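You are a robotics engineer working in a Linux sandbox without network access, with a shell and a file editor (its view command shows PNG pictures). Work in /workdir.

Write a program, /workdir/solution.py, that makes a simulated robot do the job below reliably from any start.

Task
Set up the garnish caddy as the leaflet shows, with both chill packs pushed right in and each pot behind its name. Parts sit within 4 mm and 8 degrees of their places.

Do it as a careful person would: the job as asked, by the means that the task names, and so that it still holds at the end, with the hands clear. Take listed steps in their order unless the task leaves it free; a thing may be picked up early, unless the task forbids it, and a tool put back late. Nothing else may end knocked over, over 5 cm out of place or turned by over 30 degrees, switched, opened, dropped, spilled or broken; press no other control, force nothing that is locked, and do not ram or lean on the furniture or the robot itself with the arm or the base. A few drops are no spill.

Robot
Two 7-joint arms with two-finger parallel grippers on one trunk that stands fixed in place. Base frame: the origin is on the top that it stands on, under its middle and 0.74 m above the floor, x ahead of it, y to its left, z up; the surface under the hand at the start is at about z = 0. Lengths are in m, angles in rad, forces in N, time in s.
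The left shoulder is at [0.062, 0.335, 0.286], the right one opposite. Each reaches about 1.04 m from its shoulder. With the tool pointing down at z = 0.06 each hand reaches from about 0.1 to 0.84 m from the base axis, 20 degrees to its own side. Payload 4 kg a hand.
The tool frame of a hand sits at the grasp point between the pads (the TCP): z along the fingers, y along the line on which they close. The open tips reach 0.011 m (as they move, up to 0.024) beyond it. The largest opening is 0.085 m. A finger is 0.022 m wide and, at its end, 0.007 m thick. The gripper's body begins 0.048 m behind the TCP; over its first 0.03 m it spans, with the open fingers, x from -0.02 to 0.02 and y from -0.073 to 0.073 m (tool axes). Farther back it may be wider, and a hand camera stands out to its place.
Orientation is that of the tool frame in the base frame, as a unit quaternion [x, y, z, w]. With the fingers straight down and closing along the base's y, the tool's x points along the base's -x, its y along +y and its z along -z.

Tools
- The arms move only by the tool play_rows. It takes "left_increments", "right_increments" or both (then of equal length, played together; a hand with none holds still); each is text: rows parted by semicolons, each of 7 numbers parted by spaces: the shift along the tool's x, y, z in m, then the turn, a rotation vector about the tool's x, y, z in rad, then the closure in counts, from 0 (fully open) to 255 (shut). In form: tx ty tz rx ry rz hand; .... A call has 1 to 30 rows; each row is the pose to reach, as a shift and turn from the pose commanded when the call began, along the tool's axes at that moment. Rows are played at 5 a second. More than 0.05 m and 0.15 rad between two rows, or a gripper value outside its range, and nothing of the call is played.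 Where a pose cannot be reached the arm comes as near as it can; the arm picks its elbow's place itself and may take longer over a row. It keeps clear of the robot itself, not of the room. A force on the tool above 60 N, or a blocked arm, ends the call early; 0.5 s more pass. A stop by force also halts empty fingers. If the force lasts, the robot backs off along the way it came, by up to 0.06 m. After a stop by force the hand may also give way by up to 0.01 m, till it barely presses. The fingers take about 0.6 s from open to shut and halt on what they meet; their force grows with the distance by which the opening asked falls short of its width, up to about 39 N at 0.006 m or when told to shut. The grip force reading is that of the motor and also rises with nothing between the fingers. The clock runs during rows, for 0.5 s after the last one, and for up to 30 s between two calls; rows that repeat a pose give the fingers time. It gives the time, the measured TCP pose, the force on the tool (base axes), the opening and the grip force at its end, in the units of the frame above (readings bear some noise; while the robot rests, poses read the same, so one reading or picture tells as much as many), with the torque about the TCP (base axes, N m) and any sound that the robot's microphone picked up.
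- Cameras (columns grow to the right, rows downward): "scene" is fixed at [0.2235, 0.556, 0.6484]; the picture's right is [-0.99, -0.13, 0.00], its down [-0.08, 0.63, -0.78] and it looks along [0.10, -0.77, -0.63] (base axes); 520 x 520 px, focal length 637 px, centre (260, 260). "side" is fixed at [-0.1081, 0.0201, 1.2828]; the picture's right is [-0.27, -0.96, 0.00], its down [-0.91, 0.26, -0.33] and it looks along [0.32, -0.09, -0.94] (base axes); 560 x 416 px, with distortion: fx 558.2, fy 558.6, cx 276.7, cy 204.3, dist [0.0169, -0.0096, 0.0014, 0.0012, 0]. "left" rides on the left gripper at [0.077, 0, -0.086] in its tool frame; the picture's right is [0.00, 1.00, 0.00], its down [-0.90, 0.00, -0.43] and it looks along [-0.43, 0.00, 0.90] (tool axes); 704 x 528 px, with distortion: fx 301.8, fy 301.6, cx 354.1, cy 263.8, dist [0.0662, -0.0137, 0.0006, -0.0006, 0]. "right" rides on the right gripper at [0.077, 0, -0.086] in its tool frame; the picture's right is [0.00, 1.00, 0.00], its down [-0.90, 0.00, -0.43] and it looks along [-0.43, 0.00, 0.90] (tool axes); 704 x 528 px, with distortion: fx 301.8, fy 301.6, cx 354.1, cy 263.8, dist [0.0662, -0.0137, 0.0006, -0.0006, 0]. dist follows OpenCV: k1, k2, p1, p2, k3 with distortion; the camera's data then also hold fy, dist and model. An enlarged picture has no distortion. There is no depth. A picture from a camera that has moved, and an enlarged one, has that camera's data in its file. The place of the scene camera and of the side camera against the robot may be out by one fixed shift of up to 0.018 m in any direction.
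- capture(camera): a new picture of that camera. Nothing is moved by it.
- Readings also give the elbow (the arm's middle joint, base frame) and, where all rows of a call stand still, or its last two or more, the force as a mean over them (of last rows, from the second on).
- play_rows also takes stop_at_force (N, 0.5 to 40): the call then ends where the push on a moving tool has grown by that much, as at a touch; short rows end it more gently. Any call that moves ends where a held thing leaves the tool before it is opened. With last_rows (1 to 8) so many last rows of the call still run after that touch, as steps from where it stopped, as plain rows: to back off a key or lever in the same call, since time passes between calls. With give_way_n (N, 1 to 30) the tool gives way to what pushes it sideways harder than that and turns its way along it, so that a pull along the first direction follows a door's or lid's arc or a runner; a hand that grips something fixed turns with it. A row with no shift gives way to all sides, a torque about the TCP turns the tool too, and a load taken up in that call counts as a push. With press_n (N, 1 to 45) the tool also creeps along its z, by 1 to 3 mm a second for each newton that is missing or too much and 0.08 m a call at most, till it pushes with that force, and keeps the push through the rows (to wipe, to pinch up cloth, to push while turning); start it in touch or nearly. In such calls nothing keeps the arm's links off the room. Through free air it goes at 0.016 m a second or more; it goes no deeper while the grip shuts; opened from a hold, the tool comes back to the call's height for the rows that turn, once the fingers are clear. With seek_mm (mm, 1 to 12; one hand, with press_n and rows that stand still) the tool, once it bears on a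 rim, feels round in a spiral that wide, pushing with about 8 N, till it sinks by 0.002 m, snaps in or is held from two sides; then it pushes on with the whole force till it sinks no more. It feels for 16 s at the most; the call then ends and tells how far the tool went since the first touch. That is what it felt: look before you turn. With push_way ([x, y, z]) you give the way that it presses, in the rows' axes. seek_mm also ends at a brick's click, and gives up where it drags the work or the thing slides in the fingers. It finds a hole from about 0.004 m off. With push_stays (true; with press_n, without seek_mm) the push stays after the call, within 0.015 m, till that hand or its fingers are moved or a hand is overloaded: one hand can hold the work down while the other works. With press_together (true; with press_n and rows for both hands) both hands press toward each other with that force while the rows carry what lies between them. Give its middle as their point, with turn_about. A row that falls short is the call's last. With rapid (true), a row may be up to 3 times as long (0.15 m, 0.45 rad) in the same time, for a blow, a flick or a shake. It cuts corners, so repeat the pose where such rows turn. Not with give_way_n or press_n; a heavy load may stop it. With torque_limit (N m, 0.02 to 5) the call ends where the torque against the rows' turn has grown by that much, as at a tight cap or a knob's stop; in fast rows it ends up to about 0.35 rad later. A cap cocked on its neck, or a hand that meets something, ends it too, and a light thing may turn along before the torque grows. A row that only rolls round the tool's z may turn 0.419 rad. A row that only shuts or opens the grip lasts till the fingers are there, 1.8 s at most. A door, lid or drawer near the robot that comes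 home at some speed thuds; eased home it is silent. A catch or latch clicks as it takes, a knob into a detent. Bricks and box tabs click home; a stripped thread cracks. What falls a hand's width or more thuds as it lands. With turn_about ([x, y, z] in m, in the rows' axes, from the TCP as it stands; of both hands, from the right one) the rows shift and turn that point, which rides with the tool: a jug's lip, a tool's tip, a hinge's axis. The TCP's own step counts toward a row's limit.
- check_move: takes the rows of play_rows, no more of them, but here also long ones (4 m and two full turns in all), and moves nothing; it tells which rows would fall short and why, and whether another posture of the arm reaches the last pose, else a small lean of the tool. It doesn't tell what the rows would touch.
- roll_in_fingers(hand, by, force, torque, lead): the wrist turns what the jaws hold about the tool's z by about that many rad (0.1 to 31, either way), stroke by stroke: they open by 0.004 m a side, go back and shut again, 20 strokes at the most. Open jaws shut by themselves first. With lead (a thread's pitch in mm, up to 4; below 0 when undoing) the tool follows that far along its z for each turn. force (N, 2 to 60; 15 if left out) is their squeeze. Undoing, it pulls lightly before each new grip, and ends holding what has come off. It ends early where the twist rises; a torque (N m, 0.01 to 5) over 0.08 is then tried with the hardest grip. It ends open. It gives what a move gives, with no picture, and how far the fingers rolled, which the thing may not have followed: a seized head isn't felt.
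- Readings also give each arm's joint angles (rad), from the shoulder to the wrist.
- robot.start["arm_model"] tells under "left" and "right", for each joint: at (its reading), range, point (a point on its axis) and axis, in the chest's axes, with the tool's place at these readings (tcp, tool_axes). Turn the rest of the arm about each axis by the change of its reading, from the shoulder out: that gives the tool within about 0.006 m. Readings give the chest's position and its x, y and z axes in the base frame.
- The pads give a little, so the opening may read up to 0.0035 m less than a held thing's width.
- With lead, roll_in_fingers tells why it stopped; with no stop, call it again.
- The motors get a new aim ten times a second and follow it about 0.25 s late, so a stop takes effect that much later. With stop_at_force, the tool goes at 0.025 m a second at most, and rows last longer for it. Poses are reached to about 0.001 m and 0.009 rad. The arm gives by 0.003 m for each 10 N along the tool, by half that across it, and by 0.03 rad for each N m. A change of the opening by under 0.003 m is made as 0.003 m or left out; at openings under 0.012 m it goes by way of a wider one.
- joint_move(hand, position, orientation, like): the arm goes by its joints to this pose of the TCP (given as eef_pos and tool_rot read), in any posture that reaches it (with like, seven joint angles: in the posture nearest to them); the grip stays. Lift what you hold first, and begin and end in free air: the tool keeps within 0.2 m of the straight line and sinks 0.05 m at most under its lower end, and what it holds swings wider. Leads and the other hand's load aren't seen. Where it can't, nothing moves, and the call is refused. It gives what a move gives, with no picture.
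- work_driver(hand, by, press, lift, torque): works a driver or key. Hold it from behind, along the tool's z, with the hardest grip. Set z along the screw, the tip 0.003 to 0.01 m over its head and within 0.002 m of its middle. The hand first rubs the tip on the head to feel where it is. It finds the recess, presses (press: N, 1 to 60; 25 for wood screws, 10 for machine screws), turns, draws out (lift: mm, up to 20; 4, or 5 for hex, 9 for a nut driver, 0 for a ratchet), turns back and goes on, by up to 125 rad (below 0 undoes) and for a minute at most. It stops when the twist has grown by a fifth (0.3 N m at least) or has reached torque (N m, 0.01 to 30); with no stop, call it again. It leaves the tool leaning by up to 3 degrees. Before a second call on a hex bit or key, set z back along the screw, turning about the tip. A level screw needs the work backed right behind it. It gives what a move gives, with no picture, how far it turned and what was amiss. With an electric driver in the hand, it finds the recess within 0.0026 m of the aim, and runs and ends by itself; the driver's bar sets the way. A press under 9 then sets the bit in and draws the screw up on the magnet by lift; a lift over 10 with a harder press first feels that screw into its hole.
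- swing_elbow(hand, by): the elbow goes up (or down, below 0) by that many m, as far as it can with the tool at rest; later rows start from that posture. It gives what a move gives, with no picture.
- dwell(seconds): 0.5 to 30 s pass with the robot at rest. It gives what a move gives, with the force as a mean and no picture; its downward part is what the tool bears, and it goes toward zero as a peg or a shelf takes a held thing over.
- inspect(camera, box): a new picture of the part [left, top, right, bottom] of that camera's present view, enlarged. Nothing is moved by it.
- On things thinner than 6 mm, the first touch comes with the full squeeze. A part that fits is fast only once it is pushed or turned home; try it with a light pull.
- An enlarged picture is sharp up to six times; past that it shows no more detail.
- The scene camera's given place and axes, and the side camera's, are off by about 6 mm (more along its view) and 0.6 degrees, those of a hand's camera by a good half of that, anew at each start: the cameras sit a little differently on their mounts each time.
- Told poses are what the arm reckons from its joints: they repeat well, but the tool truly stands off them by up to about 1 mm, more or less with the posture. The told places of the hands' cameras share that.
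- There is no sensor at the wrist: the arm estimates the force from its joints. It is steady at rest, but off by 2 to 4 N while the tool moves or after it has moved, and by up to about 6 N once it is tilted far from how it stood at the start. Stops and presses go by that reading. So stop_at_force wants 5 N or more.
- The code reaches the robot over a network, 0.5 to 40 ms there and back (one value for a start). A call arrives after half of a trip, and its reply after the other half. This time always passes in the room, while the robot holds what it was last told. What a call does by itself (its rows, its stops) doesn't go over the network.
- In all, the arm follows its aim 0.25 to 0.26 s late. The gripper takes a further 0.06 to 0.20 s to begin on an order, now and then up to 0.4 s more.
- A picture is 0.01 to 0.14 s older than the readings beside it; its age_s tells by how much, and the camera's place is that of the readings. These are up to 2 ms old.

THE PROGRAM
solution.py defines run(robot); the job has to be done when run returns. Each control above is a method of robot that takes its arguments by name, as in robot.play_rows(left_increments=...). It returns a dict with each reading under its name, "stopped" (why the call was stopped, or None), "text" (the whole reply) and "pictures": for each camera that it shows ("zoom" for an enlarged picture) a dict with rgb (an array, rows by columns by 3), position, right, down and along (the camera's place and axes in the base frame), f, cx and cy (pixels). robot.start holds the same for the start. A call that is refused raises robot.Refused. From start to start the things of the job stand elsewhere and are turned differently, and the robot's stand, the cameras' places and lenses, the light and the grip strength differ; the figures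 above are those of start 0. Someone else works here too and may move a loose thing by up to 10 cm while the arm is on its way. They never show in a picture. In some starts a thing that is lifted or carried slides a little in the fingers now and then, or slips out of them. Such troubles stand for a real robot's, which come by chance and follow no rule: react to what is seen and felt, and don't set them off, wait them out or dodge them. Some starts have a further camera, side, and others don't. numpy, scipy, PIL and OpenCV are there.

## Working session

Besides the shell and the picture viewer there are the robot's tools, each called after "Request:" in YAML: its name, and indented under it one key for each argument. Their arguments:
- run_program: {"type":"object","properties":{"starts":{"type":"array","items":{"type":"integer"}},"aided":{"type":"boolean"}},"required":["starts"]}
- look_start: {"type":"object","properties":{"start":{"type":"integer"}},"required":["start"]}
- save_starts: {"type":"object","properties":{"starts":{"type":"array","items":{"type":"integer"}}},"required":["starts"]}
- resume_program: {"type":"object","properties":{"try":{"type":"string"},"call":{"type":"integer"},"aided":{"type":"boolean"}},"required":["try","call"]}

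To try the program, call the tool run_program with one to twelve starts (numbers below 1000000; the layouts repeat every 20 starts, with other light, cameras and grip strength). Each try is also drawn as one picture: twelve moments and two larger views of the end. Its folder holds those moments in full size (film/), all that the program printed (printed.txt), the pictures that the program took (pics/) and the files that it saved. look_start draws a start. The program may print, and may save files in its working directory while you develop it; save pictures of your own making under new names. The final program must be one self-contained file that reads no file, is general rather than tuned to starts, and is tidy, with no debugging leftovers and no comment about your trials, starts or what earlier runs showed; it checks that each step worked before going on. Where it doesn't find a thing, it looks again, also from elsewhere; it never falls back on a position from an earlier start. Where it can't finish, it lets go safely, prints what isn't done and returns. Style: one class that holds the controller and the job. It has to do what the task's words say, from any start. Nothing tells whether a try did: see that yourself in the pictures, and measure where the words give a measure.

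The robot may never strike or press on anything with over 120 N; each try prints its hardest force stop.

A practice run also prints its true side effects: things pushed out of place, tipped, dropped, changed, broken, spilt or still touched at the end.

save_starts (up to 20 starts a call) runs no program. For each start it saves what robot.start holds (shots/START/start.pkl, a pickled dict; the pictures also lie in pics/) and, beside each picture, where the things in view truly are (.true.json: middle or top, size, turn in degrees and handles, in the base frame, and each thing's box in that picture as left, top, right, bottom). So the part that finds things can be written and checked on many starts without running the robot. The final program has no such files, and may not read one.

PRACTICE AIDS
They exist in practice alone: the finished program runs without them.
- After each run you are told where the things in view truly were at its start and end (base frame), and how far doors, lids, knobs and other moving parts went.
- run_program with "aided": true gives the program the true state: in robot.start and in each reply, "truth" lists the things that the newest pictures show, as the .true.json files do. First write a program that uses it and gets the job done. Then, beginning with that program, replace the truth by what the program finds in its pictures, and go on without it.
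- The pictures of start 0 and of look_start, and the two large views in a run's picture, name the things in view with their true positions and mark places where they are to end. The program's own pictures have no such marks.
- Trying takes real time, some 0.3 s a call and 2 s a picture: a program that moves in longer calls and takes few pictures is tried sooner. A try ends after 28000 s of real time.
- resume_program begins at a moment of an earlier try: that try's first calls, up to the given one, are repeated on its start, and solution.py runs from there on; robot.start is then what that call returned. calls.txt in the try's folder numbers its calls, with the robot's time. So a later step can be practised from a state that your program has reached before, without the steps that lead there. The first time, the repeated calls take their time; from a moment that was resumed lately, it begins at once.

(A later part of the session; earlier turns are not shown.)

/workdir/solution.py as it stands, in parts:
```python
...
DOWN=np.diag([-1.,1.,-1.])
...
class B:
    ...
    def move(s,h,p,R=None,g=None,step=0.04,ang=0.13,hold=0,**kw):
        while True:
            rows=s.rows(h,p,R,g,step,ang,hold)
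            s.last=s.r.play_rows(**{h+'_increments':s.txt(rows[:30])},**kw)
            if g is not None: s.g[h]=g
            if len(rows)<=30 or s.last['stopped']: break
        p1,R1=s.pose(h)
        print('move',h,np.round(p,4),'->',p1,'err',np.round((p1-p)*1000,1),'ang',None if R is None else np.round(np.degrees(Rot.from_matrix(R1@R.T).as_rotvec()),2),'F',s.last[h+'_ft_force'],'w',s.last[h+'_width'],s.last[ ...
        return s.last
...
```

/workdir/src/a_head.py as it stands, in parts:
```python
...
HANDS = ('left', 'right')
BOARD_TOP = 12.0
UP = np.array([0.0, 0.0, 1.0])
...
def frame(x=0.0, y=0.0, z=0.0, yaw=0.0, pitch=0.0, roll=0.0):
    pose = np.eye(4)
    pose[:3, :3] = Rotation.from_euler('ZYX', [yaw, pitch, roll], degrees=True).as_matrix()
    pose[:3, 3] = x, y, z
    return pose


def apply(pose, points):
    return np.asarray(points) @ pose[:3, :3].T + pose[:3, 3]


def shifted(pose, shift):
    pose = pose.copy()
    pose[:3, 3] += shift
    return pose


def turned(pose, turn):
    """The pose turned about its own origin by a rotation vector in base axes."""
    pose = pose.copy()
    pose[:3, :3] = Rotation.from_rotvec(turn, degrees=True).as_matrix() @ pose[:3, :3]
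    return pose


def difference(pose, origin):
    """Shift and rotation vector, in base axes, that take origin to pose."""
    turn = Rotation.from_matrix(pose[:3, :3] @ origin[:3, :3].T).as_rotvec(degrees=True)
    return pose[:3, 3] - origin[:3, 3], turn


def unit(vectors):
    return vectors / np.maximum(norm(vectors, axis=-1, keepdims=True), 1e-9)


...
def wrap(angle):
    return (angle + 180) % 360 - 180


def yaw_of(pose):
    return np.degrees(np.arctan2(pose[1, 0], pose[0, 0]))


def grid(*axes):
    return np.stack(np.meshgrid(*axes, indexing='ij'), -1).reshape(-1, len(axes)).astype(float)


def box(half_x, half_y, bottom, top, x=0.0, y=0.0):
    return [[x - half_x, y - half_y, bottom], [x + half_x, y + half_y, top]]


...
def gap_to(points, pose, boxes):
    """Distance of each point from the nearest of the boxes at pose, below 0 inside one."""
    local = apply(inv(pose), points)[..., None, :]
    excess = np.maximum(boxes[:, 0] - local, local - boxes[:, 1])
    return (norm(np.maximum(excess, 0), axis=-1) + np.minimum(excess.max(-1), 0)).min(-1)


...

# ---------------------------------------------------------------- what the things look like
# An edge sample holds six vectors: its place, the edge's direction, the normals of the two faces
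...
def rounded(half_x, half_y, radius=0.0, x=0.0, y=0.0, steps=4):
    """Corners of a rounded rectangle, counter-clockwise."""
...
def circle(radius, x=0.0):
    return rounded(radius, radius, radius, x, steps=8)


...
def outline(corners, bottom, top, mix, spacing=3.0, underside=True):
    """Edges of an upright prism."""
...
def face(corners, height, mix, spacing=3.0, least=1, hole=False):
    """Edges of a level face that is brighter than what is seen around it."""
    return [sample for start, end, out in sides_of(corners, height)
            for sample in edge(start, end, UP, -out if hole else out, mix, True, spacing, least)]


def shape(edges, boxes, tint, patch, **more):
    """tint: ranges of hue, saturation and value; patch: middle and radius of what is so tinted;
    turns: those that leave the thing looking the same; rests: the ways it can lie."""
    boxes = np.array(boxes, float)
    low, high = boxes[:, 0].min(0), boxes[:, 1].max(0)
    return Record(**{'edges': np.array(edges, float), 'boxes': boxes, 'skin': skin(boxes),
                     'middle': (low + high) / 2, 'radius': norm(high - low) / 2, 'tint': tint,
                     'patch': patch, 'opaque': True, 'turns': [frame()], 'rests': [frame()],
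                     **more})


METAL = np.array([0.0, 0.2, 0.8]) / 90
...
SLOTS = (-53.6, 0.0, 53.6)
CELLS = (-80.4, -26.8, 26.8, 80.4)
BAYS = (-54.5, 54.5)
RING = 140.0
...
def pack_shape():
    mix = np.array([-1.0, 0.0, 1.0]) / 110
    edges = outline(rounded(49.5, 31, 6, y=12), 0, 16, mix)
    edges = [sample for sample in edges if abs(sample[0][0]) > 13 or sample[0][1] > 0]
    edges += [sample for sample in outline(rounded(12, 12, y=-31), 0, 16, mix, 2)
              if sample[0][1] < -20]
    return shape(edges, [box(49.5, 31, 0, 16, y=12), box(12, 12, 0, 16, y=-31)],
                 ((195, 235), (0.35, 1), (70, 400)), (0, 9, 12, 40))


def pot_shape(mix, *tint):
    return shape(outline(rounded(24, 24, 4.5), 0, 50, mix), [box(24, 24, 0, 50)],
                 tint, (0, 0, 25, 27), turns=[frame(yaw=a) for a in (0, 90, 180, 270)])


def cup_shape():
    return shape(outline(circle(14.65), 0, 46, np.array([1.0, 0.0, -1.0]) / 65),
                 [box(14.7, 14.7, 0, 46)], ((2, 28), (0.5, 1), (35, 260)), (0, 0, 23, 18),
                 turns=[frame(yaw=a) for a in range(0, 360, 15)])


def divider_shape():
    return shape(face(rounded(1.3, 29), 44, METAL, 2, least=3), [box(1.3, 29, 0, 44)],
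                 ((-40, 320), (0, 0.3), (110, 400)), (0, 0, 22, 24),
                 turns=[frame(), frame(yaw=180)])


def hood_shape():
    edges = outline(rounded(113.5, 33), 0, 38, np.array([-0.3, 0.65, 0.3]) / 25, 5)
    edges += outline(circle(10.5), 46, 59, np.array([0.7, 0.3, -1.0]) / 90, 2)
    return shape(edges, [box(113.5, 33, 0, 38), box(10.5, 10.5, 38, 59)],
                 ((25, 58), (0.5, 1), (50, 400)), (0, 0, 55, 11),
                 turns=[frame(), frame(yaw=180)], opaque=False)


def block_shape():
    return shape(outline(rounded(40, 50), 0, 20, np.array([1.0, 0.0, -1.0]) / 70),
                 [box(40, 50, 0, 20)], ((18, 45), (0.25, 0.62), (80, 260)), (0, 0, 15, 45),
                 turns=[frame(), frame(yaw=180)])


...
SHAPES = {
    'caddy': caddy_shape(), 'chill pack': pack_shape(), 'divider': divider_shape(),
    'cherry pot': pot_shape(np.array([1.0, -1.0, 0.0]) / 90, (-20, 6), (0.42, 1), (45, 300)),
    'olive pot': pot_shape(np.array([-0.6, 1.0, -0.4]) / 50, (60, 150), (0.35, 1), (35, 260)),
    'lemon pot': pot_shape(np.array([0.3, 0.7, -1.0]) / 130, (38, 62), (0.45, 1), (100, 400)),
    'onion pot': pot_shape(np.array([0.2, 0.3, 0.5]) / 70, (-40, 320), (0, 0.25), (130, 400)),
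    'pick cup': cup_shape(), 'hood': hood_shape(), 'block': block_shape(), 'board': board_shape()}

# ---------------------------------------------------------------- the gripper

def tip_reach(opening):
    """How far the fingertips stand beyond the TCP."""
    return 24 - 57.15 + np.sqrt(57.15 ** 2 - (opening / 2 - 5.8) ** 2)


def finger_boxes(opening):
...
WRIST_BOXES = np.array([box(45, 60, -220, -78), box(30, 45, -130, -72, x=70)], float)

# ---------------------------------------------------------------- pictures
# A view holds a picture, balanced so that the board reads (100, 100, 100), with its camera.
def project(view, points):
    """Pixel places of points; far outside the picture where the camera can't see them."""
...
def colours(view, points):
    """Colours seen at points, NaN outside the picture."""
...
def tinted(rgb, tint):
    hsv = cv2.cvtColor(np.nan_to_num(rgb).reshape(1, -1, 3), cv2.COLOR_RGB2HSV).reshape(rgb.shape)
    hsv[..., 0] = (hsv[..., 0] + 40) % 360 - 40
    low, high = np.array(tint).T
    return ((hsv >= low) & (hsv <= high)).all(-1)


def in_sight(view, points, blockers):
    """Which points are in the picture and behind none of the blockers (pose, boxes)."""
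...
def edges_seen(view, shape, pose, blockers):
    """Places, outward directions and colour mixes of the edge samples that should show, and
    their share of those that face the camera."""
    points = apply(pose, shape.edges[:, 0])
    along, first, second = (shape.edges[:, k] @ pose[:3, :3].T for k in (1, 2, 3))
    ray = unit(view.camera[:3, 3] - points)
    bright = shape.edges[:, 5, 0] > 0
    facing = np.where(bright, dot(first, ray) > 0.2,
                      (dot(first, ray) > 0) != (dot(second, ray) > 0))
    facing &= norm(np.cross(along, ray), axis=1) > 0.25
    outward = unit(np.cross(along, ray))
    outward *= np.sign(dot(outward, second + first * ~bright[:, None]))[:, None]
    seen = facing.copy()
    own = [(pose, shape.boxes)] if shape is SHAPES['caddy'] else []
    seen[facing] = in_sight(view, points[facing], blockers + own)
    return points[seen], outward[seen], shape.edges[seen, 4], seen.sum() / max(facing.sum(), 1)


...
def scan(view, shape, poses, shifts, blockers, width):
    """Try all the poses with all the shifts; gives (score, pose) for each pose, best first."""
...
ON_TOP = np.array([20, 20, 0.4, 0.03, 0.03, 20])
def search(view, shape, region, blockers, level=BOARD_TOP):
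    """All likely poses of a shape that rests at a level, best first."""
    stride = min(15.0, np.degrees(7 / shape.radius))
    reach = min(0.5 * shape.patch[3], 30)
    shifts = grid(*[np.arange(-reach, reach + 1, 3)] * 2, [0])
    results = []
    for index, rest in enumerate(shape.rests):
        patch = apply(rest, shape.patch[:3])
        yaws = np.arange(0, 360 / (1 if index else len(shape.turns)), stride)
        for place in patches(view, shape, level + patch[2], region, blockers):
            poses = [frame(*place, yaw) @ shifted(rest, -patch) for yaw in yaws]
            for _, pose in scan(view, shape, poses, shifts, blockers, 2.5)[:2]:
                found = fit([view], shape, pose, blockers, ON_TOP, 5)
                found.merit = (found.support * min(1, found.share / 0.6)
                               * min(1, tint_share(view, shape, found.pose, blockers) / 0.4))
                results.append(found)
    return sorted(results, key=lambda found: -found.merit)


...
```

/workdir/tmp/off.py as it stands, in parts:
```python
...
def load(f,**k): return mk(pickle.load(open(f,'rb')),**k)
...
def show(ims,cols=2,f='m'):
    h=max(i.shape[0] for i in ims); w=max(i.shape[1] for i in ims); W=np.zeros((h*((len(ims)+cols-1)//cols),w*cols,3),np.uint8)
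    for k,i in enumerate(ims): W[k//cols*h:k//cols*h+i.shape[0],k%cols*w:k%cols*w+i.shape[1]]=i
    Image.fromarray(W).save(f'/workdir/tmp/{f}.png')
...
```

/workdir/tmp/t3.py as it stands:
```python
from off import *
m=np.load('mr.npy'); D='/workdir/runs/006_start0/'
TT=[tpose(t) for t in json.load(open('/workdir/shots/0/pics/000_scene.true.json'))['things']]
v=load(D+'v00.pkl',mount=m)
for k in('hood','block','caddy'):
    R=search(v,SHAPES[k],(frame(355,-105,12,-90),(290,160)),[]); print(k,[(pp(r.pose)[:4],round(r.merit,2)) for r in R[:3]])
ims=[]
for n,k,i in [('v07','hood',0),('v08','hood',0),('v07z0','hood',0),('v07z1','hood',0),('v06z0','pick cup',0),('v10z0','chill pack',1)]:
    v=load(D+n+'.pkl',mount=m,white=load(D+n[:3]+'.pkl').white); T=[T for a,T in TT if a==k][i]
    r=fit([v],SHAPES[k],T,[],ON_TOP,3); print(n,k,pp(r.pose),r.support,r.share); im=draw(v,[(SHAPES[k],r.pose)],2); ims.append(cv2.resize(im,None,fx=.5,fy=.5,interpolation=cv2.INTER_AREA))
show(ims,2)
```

View /workdir/tmp/m.png

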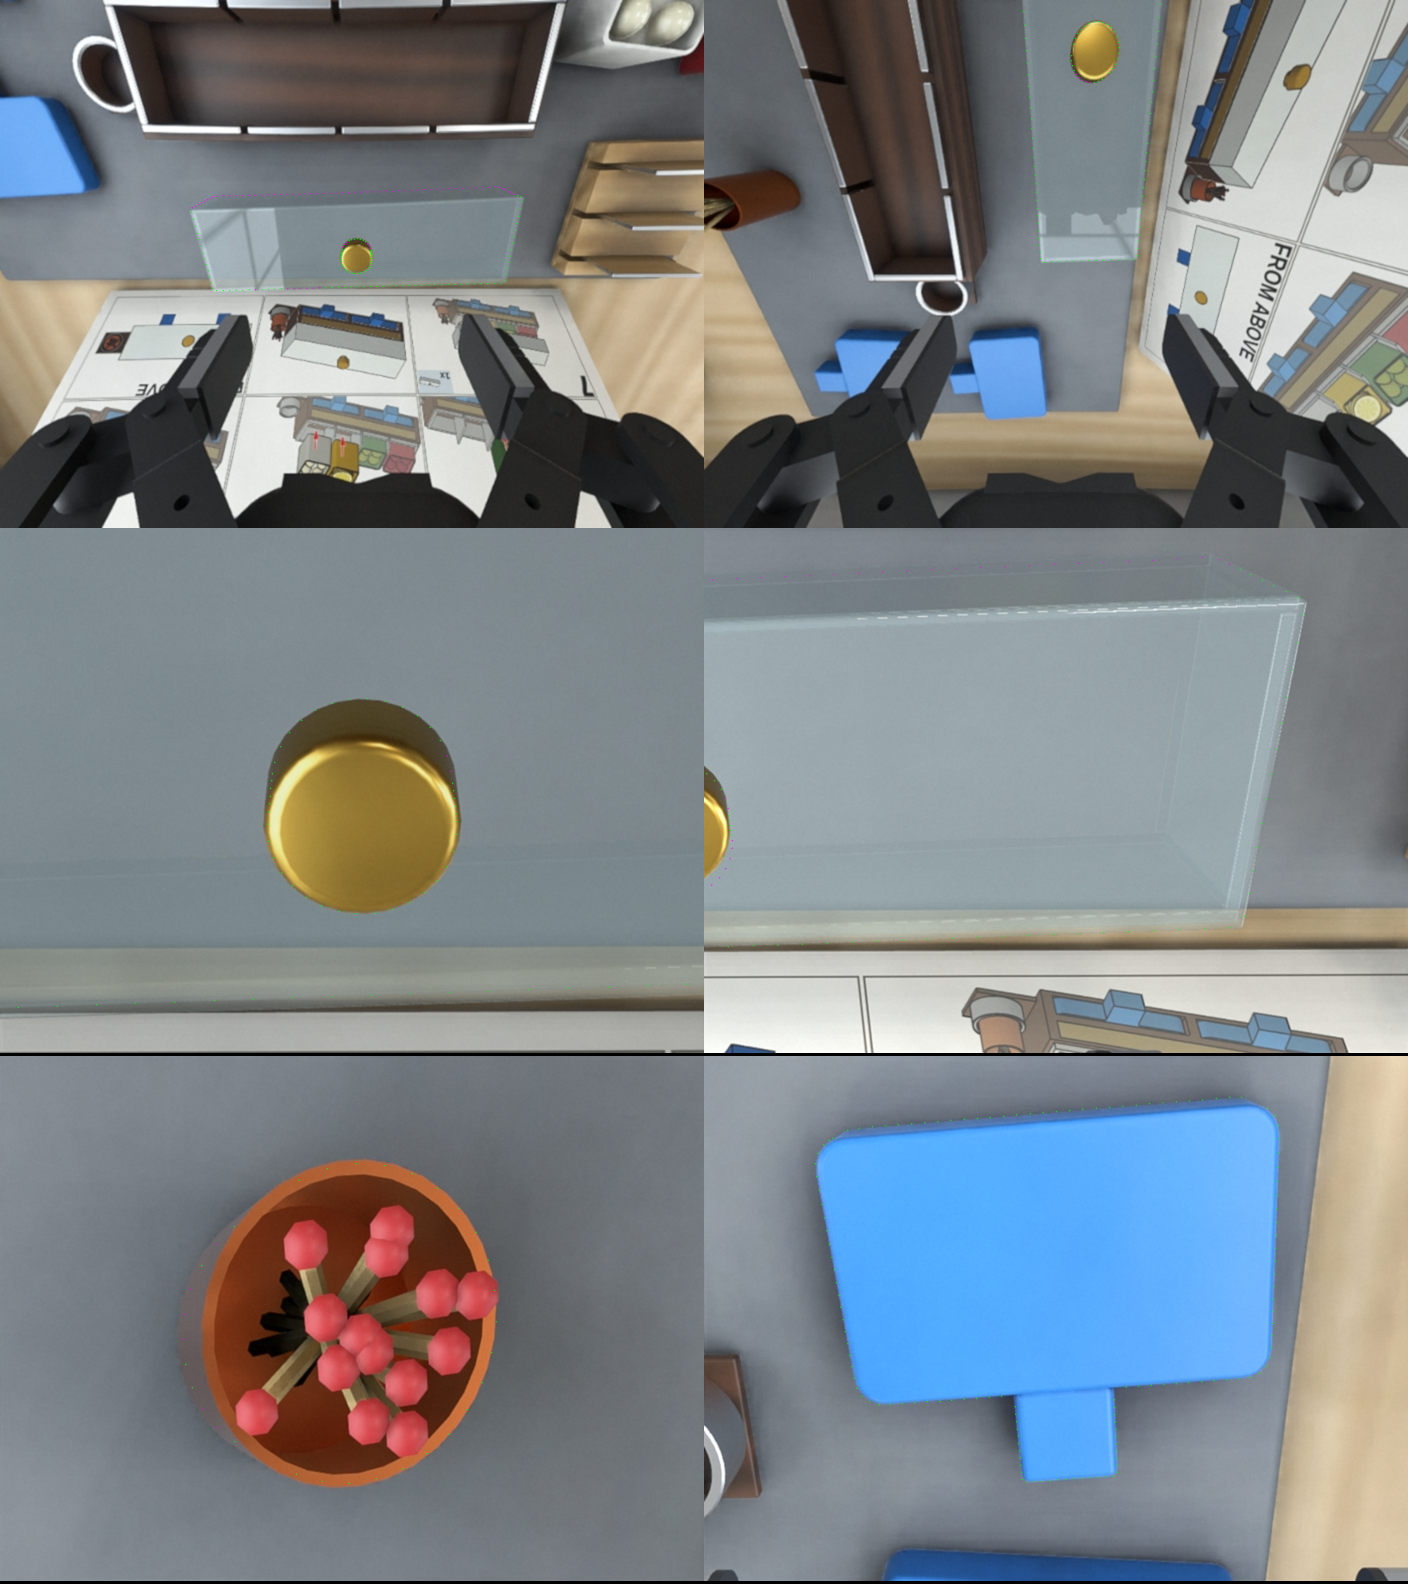

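```bash
cd /workdir; ls runs/006_start0/pics | head -12; ls runs/006_start0/pics | wc -l; cat runs/006_start0/pics/$(ls runs/006_start0/pics | grep zoom | grep json | head -1); head -8 runs/006_start0/calls.txt | cut -c1-200; df -h . | tail -1; python3 - <<'E'
import pickle
s=pickle.load(open('/workdir/shots/0/start.pkl','rb')); print(s.keys()); print(s['arm_model']['left']['range'])
E
grep -h "TEXT\|stop [^N]" runs/010_start1/log.txt | cut -c1-330 | awk 'NR%6==1' | head -8
```

```text
000_left.json
000_left.png
000_right.json
000_right.png
000_scene.json
000_scene.png
000_side.json
000_side.png
004_right.json
004_right.png
006_right.json
006_right.png
134
{"position": [0.2818, -0.0953, 0.255], "right": [0.0021, 1.0, -0.0017], "down": [0.9027, -0.0011, 0.4302], "along": [0.4302, -0.0025, -0.9027], "f": 1039.0, "cx": 16.3, "cy": 334.9, "age_s": 0.101}1 3.3 s joint_move
2 6.5 s joint_move
3 6.6 s capture
4 7.8 s play_rows
5 7.8 s capture
6 8.2 s inspect
7 8.5 s inspect
8 8.8 s inspect
/dev/vda        252G  2.2G   79G   3% /
dict_keys(['stopped', 'text', 't', 'left_eef_pos', 'left_tool_rot', 'left_ft_force', 'left_torque', 'left_width', 'left_grasp_force', 'left_joint angles', 'left_elbow', 'right_eef_pos', 'right_tool_rot', 'right_ft_force', 'right_torque', 'right_width', 'right_grasp_force', 'right_joint angles', 'right_elbow', 'chest position', 'chest axes', 'pictures', 'arm_model'])
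[[-3.05433, 3.05433], [-2.19911, 2.19911], [-3.05433, 3.05433], [0.03491, 2.53073], [-3.05433, 3.05433], [-2.04204, 2.04204], [-3.05433, 3.05433]]
move right [ 0.47   -0.2154  0.0563] -> [ 0.4705 -0.2153  0.0584] err [0.5 0.1 2.1] ang [-0.46  0.11 -0.46] F [0.2, -0.9, 2.4] w 0.0291 42.1 stop stopped in row 7 (right hand): the force on the tool changed by as much as was asked; the commanded pose now lies on the row's line, as far along as the tool got t 27.2
move left [0.36   0.0082 0.0878] -> [0.3599 0.0086 0.116 ] err [-0.1  0.4 28.2] ang [0.11 0.11 0.23] F [-0.1, -1.1, 1.9] w 0.0029 36.3 stop stopped in row 7 (left hand): the force on the tool changed by as much as was asked; the commanded pose now lies on the row's line, as far along as the tool got t 163.5
move left [ 0.36   -0.0722  0.092 ] -> [ 0.3605 -0.0731  0.1261] err [ 0.5 -0.9 34.1] ang [0.08 0.08 0.  ] F [0.7, -0.9, -0.2] w 0.048 42.0 stop stopped in row 11 (left hand): the force on the tool changed by as much as was asked; the commanded pose now lies on the row's line, as far along as the tool got t 235.2
move right [ 0.36   -0.0454  0.1258] -> [ 0.3596 -0.0455  0.1542] err [-0.4 -0.1 28.4] ang [-0.11  0.23 -0.11] F [1.5, 2.3, -0.1] w 0.0221 41.7 stop stopped in row 5 (right hand): the force on the tool changed by as much as was asked; the commanded pose now lies on the row's line, as far along as the tool got t 302.0
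```

```bash
cd /workdir/src; python3 - <<'E'
s=open('a_head.py').read()
a=s.index('def cup_shape'); b=s.index('def block_shape')
s=s[:a]+'''def cup_shape():
    mix = np.array([1.0, 0.0, -1.0]) / 65
    edges = outline(circle(14.65), 0, 46, mix) + face(circle(14.65), 46, 0.7 * mix)
    edges += face(circle(13.3), 46, np.array([0.4, 0.6, 0.0]) / 70, hole=True)
    return shape(edges, [box(14.7, 14.7, 0, 68)], ((2, 28), (0.5, 1), (35, 260)), (0, 0, 23, 18),
                 turns=[frame(yaw=a) for a in range(0, 360, 15)], **grip(29.3, 29))


def divider_shape():
    return shape(face(rounded(1.3, 29), 44, METAL, 2, least=3), [box(1.3, 29, 0, 44)],
                 ((-40, 320), (0, 0.3), (110, 400)), (0, 0, 22, 24),
                 turns=[frame(), frame(yaw=180)], **grip(2.6, 24, yaw=90))


def hood_shape():
    edges = face(rounded(113.5, 33), 38, np.array([-0.2, 0.8, 0.2]) / 25, 4)
    edges += outline(circle(10.6), 38, 58, np.array([0.7, 0.3, -1.0]) / 90, 5, underside=False)
    return shape(edges, [box(113.5, 33, 0, 38), box(10.5, 10.5, 38, 59)],
                 ((25, 58), (0.5, 1), (50, 400)), (0, 0, 55, 11), opaque=False,
                 turns=[frame(), frame(yaw=180)], **grip(22, 42, yaw=90))


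'''+s[b:]
s=s.replace("(0, 9, 12, 40))","(0, 9, 12, 40),\n                 **grip(24, 2, yaw=-90, y=-35))")
s=s.replace("turns=[frame(yaw=a) for a in (0, 90, 180, 270)])","turns=[frame(yaw=a) for a in (0, 90, 180, 270)],\n                 **grip(48, 32))")
# gripper section goes before the shapes
a=s.index('# ---------------------------------------------------------------- the gripper'); b=s.index('# ---------------------------------------------------------------- pictures')
g=s[a:b]; s=s[:a]+s[b:]
g=g.replace('the gripper','the arms and grippers').replace('def tip_reach','DOWN = np.diag([-1.0, 1.0, -1.0, 1.0])\n\n\ndef tip_reach',1)
g+='''def hand_skin(opening):
    return np.vstack([skin(finger_boxes(opening), 5), skin(WRIST_BOXES, 20)])


def grip(width, tip_height, yaw=0.0, y=0.0):
    """How a thing is taken: its width between the pads and the tool's pose in its frame."""
    return {'width': width, 'grip': frame(0, y, tip_height + tip_reach(width), yaw) @ DOWN}


def pose_from(position, axes):
    pose = np.eye(4)
    pose[:3, :3] = Rotation.from_matrix(axes).as_matrix()
    pose[:3, 3] = np.asarray(position) * 1000
    return pose


def arm_from(start, hand):
    model = start['arm_model'][hand]
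    chest = pose_from(start['chest position'], np.transpose(start['chest axes']))
    points = apply(chest, np.array(model['point']) * 1000)
    return Record(at=np.array(model['at']), limits=np.array(model['range']), points=points,
                  axes=unit(np.array(model['axis']) @ chest[:3, :3].T), shoulder=points[1],
                  tool=chest @ pose_from(model['tcp'], np.transpose(model['tool_axes'])),
                  side=1 if hand == 'right' else -1)


def arm_at(arm, joints):
    """The tool's pose at these joint angles (rad), and the joints' places and axes."""
    moved, points, axes = np.eye(4), [], []
    for point, axis, angle in zip(arm.points, arm.axes, joints - arm.at):
        points.append(apply(moved, point))
        axes.append(moved[:3, :3] @ axis)
        link = np.eye(4)
        link[:3, :3] = cv2.Rodrigues(axis * angle)[0]
        link[:3, 3] = point - link[:3, :3] @ point
        moved = moved @ link
    return moved @ arm.tool, np.array(points), np.array(axes)


def wrist_from_shoulder(arm, tool):
    return apply(tool, [0, 0, -310]) - arm.shoulder


def heading(arm, tool):
    x, y, _ = wrist_from_shoulder(arm, tool)
    return np.degrees(np.arctan2(y, x))


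def posture(arm, tool):
    """Joint angles (rad) that reach a pose with the elbow straight up, where it stays clear of
    the room; None if there are none with a margin."""
    if not 252 < norm(wrist_from_shoulder(arm, tool)) < 722:
        return None
    way = heading(arm, tool)
    roll = wrap(180 + arm.side * (yaw_of(tool @ DOWN) - way))
    joints = np.radians([arm.side * way, 17, 0, 97, 0, 63, roll])
    free = [0, 1, 3, 4, 5, 6]
    for _ in range(30):
        pose, points, axes = arm_at(arm, joints)
        shift, turn = difference(tool, pose)
        error = np.r_[shift / 1000, np.radians(turn)]
        if np.abs(error).max() < 1e-3:
            joints[6] = np.radians(wrap(np.degrees(joints[6])))
            inside = (joints > arm.limits[:, 0] + 0.03) & (joints < arm.limits[:, 1] - 0.03)
            return joints if inside.all() and abs(joints[6]) < 2.75 else None
        slopes = np.c_[np.cross(axes, pose[:3, 3] - points) / 1000, axes][free].T
        change = slopes.T @ np.linalg.solve(slopes @ slopes.T + 1e-5 * np.eye(6), error)
        joints[free] += change * min(1, 0.4 / np.abs(change).max())
    return None


'''
k=s.index('# ---------------------------------------------------------------- what the things look like')
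s=s[:k]+g+s[k:]
s=s.replace("""    seen = facing.copy()
""","""    seen = facing.copy()
""")
open('a_head.py','w').write(s)
E
cat > b_job.py <<'E'
# ---------------------------------------------------------------- the job

POTS = ('cherry pot', 'olive pot', 'lemon pot', 'onion pot')
SWATCHES = unit(np.array([[170, 45, 45], [60, 130, 60], [210, 180, 40], [190, 185, 180]], float))
PARKS = {'left': frame(400, 360, 330, 90) @ DOWN, 'right': frame(500, -360, 350, -90) @ DOWN}
LEAFLET = frame(0, 172, -BOARD_TOP, roll=-36), np.array([box(215, 4, 0, 330)], float)
BLOCK_SLOTS = [frame(0, y, 5, 90) for y in (-35, 0, 35)]
LANE = np.array([box(53, 37, 0, 70, y=-70), box(32, 16, 0, 70, y=-118)], float)
BAY_FLOOR, PACK_HOME, PACK_AT_MOUTH, PACK_STAGED = 6.0, -14.0, -76.5, -83.5
TRAVEL_HEIGHT = 165.0
TOUCH = 7.0
FREE = np.array([20, 20, 10, 1, 1, 10])
NUDGES = [(0, 0), (0, 0), (0.7, 0.5), (-0.7, -0.5), (0.7, -0.5), (-0.7, 0.5), (0, 1), (0, -1)]


class CaddyJob:
    """Finds the things with the hand cameras and works with one hand at a time.

    Whatever goes wrong in a step raises RuntimeError; the step is then begun again from a new
    look at the board."""

    def __init__(self, robot):
        self.robot, self.now = robot, robot.start
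        self.arms = {hand: arm_from(robot.start, hand) for hand in HANDS}
        self.closure = dict.fromkeys(HANDS, 0)
        self.mounts, self.lenses = {}, {}
        self.hand, self.held = 'left', None
        kinds = ['caddy', 'block', *POTS, *['chill pack'] * 2, 'pick cup', 'hood', *['divider'] * 3]
        self.things = [Record(kind=kind, shape=SHAPES[kind], pose=None, level=BOARD_TOP, lost=True,
                              holder=None, seat=None) for kind in kinds]
        self.caddy, self.block = self.things[:2]
        self.board = frame(340, -80, BOARD_TOP, -90)
        self.seats = (
            [self.seat('chill pack', frame(x, PACK_HOME, BAY_FLOOR), 0) for x in BAYS[::-1]]
            + [self.seat('divider', frame(x, 0, 28), 28) for x in SLOTS[::-1]]
            + [self.seat(kind, None, 44) for kind in POTS]
            + [self.seat('pick cup', frame(RING, 0, 6), 18), self.seat('hood', frame(z=50.3), 22)])

    @staticmethod
    def seat(kind, place, depth):
        """A place in the caddy's frame, with the depth of the close fit that leads to it."""
        return Record(kind=kind, place=place, depth=depth, thing=None, tries=0)

    # ------------------------------------------------------------ moving

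    def tool(self):
        turn = Rotation.from_quat(self.now[self.hand + '_tool_rot'])
        return pose_from(self.now[self.hand + '_eef_pos'], turn.as_matrix())

    def opening(self):
        return self.now[self.hand + '_width'] * 1000

    def play(self, poses, **options):
        """Play tool poses as one call; tells whether a touch ended it."""
        back, rows = inv(self.tool()), []
        for pose in poses:
            shift, turn = difference(back @ pose, np.eye(4))
            numbers = ' '.join(f'{value:.5f}' for value in np.r_[shift / 1000, np.radians(turn)])
            rows.append(f'{numbers} {self.closure[self.hand]}')
        self.now = self.robot.play_rows(**{self.hand + '_increments': '; '.join(rows)}, **options)
        stopped = self.now['stopped'] or ''
        if self.held:
            thing = self.held.thing
            thing.pose = self.tool() @ self.held.grip
            if 'left the tool' in stopped or self.opening() < 0.55 * thing.shape.width:
                self.held, thing.lost = None, True
                raise RuntimeError(f'the {thing.kind} slipped out of the fingers')
        if stopped and 'as much as was asked' not in stopped:
            raise RuntimeError(stopped)
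        if not stopped and norm(difference(poses[-1], self.tool())[0]) > 8:
            raise RuntimeError('the arm fell short')
        return bool(stopped)

    def path(self, start, end, pace, roll=None):
        """Poses at most pace apart; the wrist turns the way in which it has room."""
        arm = self.arms[self.hand]
        quaternion = Rotation.from_matrix(end[:3, :3] @ start[:3, :3].T).as_quat()
        spin = wrap(2 * np.degrees(np.arctan2(quaternion[2], quaternion[3])))
        if abs(spin) > 15 and (joints := posture(arm, end)) is not None:
            roll = self.now[self.hand + '_joint angles'][6] if roll is None else roll
            wanted = (arm.side * np.degrees(joints[6] - roll)
                      + wrap(heading(arm, end) - heading(arm, start)))
            spin += 360 * round((wanted - spin) / 360)
        shift, lean = difference(end, turned(start, spin * UP))
        count = max(1, int(np.ceil(max(norm(shift) / pace, (abs(spin) + norm(lean)) / 7))))
        return [shifted(turned(turned(start, part * spin * UP), part * lean), part * shift)
                for part in np.arange(1, count + 1) / count]

    def glide(self, end, pace=40.0, rest=0, **options):
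        poses = self.path(self.tool(), end, pace)
        for chunk in np.array_split(np.array(poses + [end] * rest), (len(poses) - 1) // 24 + 1):
            if self.play(chunk, **options):
                return True
        return False

    def feel(self, end, pace=2.0):
        """Go toward a pose; tells whether something was touched on the way."""
        return self.glide(end, pace, stop_at_force=TOUCH)

    def settle(self, end):
        """Take up what is left between the tool and a pose close by."""
        for _ in range(3):
            shift, turn = difference(end, self.tool())
            if norm(shift) < 0.25 and norm(turn) < 0.2:
                break
            self.glide(end, 5, rest=1)

    def rise(self, height=TRAVEL_HEIGHT):
        tool = self.tool()
        if (lift := height - tool[2, 3]) > 3:
            gentle = self.path(tool, shifted(tool, UP * min(lift, 24)), 8)
            self.play(gentle + self.path(gentle[-1], shifted(tool, UP * lift), 30) + [
                shifted(tool, UP * lift)] * 2)

    def travel(self, end):
        self.rise(TRAVEL_HEIGHT - 10)
        self.glide(end, rest=2)

    def set_opening(self, opening):
        self.closure[self.hand] = int(np.clip((85.3 - opening) / 0.335, 0, 255))

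    def work_fingers(self, opening):
        self.set_opening(opening)
        self.play([self.tool()] * 3)

    def take_hand(self, hand):
        """Park the hand at work and go on with this one."""
        if hand != self.hand:
            self.travel(PARKS[self.hand])
            self.hand = hand
        if hand not in self.mounts:
            self.calibrate()

    # ------------------------------------------------------------ looking

    def blockers(self, but=None):
        return [(thing.pose, thing.shape.boxes) for thing in self.things
                if thing is not but and not thing.lost and thing.shape.opaque]

    def picture(self, around=None):
        """A view from the hand at work, enlarged around some points if they are given."""
        hand, tool = self.hand, self.tool()
        mount = self.mounts.get(hand, np.eye(4))
        if around is None:
            shot = self.robot.capture(camera=hand)['pictures'][hand]
        else:
            lens = self.lenses[hand]
            lens.camera = tool @ lens.place @ mount
            pixels = project(lens, around)
            pixels, size = pixels[pixels[:, 0] > -1e3], np.array(lens.rgb.shape[1::-1])
            low, high = pixels.min(0), pixels.max(0)
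            half = np.minimum(np.maximum((high - low) / 2 + 14, size / 14), size / 2)
            middle = np.clip((low + high) / 2, half, size - half)
            window = [int(value) for value in np.r_[middle - half, middle + half]]
            shot = self.robot.inspect(camera=hand, box=window)['pictures']['zoom']
        told = pose_from(shot['position'], np.c_[shot['right'], shot['down'], shot['along']])
        view = Record(rgb=cv2.GaussianBlur(shot['rgb'].astype(np.float32), (0, 0), 0.6),
                      told=told, camera=told @ mount, place=inv(tool) @ told, tool=tool,
                      opening=self.opening(), dist=shot.get('dist', np.zeros(5)),
                      focus=np.array([shot['f'], shot.get('fy', shot['f'])]),
                      centre=np.array([shot['cx'], shot['cy']]) - 0.5)
        spots = apply(self.board, grid(np.arange(-275, 276, 10), np.arange(-145, 146, 10), [0]))
        things = [(thing.pose, thing.shape.boxes) for thing in self.things if not thing.lost]
        greys = colours(view, spots[in_sight(view, spots, things)])
        if len(greys) > 40:
            greys = greys[tinted(greys, ((-40, 320), (0, 0.35), (40, 200)))]
        if hand in self.lenses and (len(greys) < 40 or around is not None):
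            view.white = self.lenses[hand].white
        else:
            view.white = np.median(greys if len(greys) else view.rgb.reshape(-1, 3), axis=0)
            self.lenses[hand] = Record(**vars(view))
        view.rgb *= 100 / view.white
        return view

    def relocate(self, thing, pose):
        """Note a thing's new pose; what it holds goes with it."""
        for other in self.things:
            if other.holder is thing:
                other.pose = pose @ inv(thing.pose) @ other.pose
        thing.pose, thing.lost = pose, False

    def refit(self, thing, views, reach=5.0):
        """Fit a thing that rests about where it was."""
        prior = shifted(thing.pose, UP * (thing.level - thing.pose[2, 3]))
        return fit(views, thing.shape, thing.pose, self.blockers(thing), ON_TOP, reach, prior=prior)

    def is_taken(self, thing, pose):
        """Whether another thing is known to be where this one seems to be."""
        middle = apply(pose, [thing.shape.middle])
        return any(gap_to(middle, other.pose, other.shape.boxes)[0] < 1 for other in self.things
                   if other is not thing and not other.lost)

    def candidates(self, thing, view):
        blockers = self.blockers(thing)
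        if thing.kind != 'divider':
            return search(view, thing.shape, (self.board, (300, 170)), blockers)
        results = []
        for slot in [] if self.block.lost else BLOCK_SLOTS:
            pose = self.block.pose @ slot
            shifts = grid(np.arange(-4, 5), np.arange(-14, 15, 2), [0]) @ pose[:3, :3].T
            for _, pose in scan(view, thing.shape, [pose], shifts, blockers, 1.4):
                found = fit([view], thing.shape, pose, blockers, ON_TOP, 3)
                found.merit, found.holder = found.support * min(1, found.share / 0.6), self.block
                found.level = BOARD_TOP + slot[2, 3]
                results.append(found)
        return sorted(results, key=lambda found: -found.merit)

    def update(self, thing, view):
        """Follow a thing in a view, or find it anew; tells whether it was seen."""
        expected, needed = False, 0.6
        if not thing.lost:
            found = self.refit(thing, [view])
            expected = found.share > 0.55
            if expected and found.support > 0.85:
                self.relocate(thing, found.pose)
                return True
            needed = max(0.6, found.support + 0.08) if expected else 0.8
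        for other in self.candidates(thing, view):
            if other.merit >= needed and not self.is_taken(thing, other.pose):
                self.relocate(thing, other.pose)
                thing.level, thing.holder = other.level, other.holder
                return True
        if expected and found.support > 0.55:
            self.relocate(thing, found.pose)
            return True
        thing.lost |= expected
        return False

    def look(self):
        """Take a picture and note where the loose things are; gives those that were seen."""
        view = self.picture()
        loose = [thing for thing in self.things
                 if not thing.seat and not (self.held and thing is self.held.thing)]
        view.seen = [thing for thing in loose if self.update(thing, view)]
        return view

    def viewpoint(self, origin, x, y, z, yaws):
        """Move to look from over a place, with the first of the yaws that the arm can take."""
        for yaw in yaws:
            tool = origin @ frame(x, y, z, yaw) @ DOWN
            if posture(self.arms[self.hand], tool) is not None:
                self.travel(tool)
                return True
        return False

    def survey(self):
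        """Look over the board, from more and more places while something is missing."""
        for x, y, z, yaws in [(0, -30, 290, [90]), (-130, 0, 200, [90, -90]),
                              (130, 0, 200, [90, -90]), (0, 20, 290, [-90]),
                              (-160, -40, 200, [180, -90]), (160, -40, 200, [0, -90])]:
            self.set_opening(85.3)
            if self.viewpoint(self.board, x, y, z, yaws):
                self.look()
                if not any(thing.lost for thing in self.things):
                    return

    def find_board(self):
        """Find the caddy, and the board under it, before the camera's place is known well."""
        shape = self.caddy.shape
        for x, y, yaw in [(0, -30, 90), (0, 20, -90), (-120, -30, 90), (120, -30, 90)]:
            if not self.viewpoint(self.board, x, y, 290, [yaw]):
                continue
            view = self.picture()
            rough = search(view, shape, (self.board, (260, 170)), [])[:4]
            fits = [fit([view], shape, found.pose @ frame(yaw=turn), [], FREE, 5)
                    for found in rough for turn in (0, 180)]
            best = max(fits, key=lambda found: found.support * found.share, default=None)
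            if best and best.support > 0.65:
                self.relocate(self.caddy, best.pose)
                poses = [frame(*best.pose[:3, 3], turn) for turn in range(-120, -59, 3)]
                shifts = grid(*[np.arange(-120, 121, 6)] * 2, [0])
                board = scan(view, SHAPES['board'], poses, shifts, [], 6)[0][1]
                board = fit([view], SHAPES['board'], board, [], ON_TOP, 10).pose
                self.board = frame(*board[:2, 3], BOARD_TOP, yaw_of(board))
                return
        raise RuntimeError('the caddy is not to be seen')

    def calibrate(self):
        """Find how this hand's camera really sits, from views of the caddy all round."""
        self.set_opening(85.3)
        if self.caddy.lost:
            self.find_board()
        shape, sightings = self.caddy.shape, []
        stands = [(0, -20, 270, 90), (-50, 0, 150, 90), (0, 0, 180, 180), (50, 0, 150, 270),
                  (0, 0, 180, 0)]
        pose, shifts = self.caddy.pose, grid(*[np.arange(-20, 21, 2)] * 2, [0])
        for x, y, z, yaw in stands:
            if not self.viewpoint(self.caddy.pose, x, y, z, [yaw]):
                continue
            if self.hand not in self.lenses:
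                self.picture()
            view = self.picture(apply(pose, shape.edges[:, 0]))
            blockers = self.blockers(self.caddy)
            for _, rough in scan(view, shape, [pose], shifts, blockers, 2):
                found = fit([view], shape, rough, blockers, FREE, 5)
                if found.support > 0.65:
                    pose = found.pose
                    sightings.append((view.told, pose))
        if len(sightings) >= 4:
            mount, pose, misfits = solve_mount(sightings)
            if misfits.max() < 2:
                self.mounts[self.hand] = mount
                self.relocate(self.caddy, pose)
                return
        self.caddy.lost = True
        raise RuntimeError('the views of the caddy do not agree')

    def read_names(self):
        """Give each pot the cell behind its name, told by the colour beside the name."""
        spots = grid(np.array(CELLS) - 18.7, [-33.6], [38])[:, None] + grid(*[[-2, 0, 2], [0]] * 1,
                                                                           [-2, 0, 2])
        for y, z in [(-60, 150), (-85, 150), (-45, 180)]:
            if not self.viewpoint(self.caddy.pose, 0, y, z, [90]):
                continue
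            self.look()
            points = apply(self.caddy.pose, spots)
            view = self.picture(points.reshape(-1, 3))
            seen = unit(np.median(colours(view, points), axis=1))
            orders = list(itertools.permutations(range(4)))
            errors = [norm(seen[list(order)] - SWATCHES, axis=1).max() for order in orders]
            if min(errors) < 0.2:
                for seat in self.seats:
                    if seat.kind in POTS:
                        cell = orders[np.argmin(errors)][POTS.index(seat.kind)]
                        seat.place = frame(CELLS[cell], 0, 28)
                return
        raise RuntimeError('the names cannot be read')

    # ------------------------------------------------------------ planning

    def obstacles(self, but):
        return [thing for thing in self.things if thing is not but and not thing.lost]

    def room(self, hand, tool, thing, points):
        """The least gap between a hand at a pose and everything but the thing that it handles."""
        points = apply(tool, points)
        parked = PARKS[HANDS[1 - HANDS.index(hand)]]
        gaps = [gap_to(points, self.board @ LEAFLET[0], LEAFLET[1]).min() - 10,
                gap_to(points, parked, np.array([box(110, 110, -400, 30)], float)).min(),
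                10 * (points[:, 2].min() - BOARD_TOP)]
        for other in self.obstacles(thing):
            close = norm(points - apply(other.pose, other.shape.middle), axis=1)
            if (close := close < other.shape.radius + 15).any():
                gaps.append(gap_to(points[close], other.pose, other.shape.boxes).min())
        return min(gaps)

    @staticmethod
    def over(tool):
        return shifted(tool, UP * max(TRAVEL_HEIGHT - tool[2, 3], 80))

    def holds(self, hand, thing, pose, spare):
        """The ways in which a hand can hold a thing at a pose, with their costs."""
        arm, shape, ways = self.arms[hand], thing.shape, []
        points = hand_skin(shape.width + spare)
        for turn in shape.turns:
            tool = pose @ turn @ shape.grip
            joints = posture(arm, tool)
            if joints is None or posture(arm, self.over(tool)) is None:
                continue
            if (room := self.room(hand, tool, thing, points)) > 1:
                cost = 15 * max(0, 8 - room) + 100 * max(0, abs(joints[6]) - 2.4)
                ways.append(Record(tool=tool, turn=turn, roll=joints[6], cost=cost))
        return ways

    def plan(self, thing, goal, liked=None):
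        """The best hand and holds to take a thing from where it is to a goal, or None.
        liked is the side on which the camera should be at the goal."""
        plans = []
        for hand in HANDS:
            picks = self.holds(hand, thing, thing.pose, 12)
            places = self.holds(hand, thing, goal, 8) if picks else []
            roll = self.now[hand + '_joint angles'][6]
            for pick, place in itertools.product(picks, places):
                cost = (pick.cost + place.cost + 70 * (hand != self.hand)
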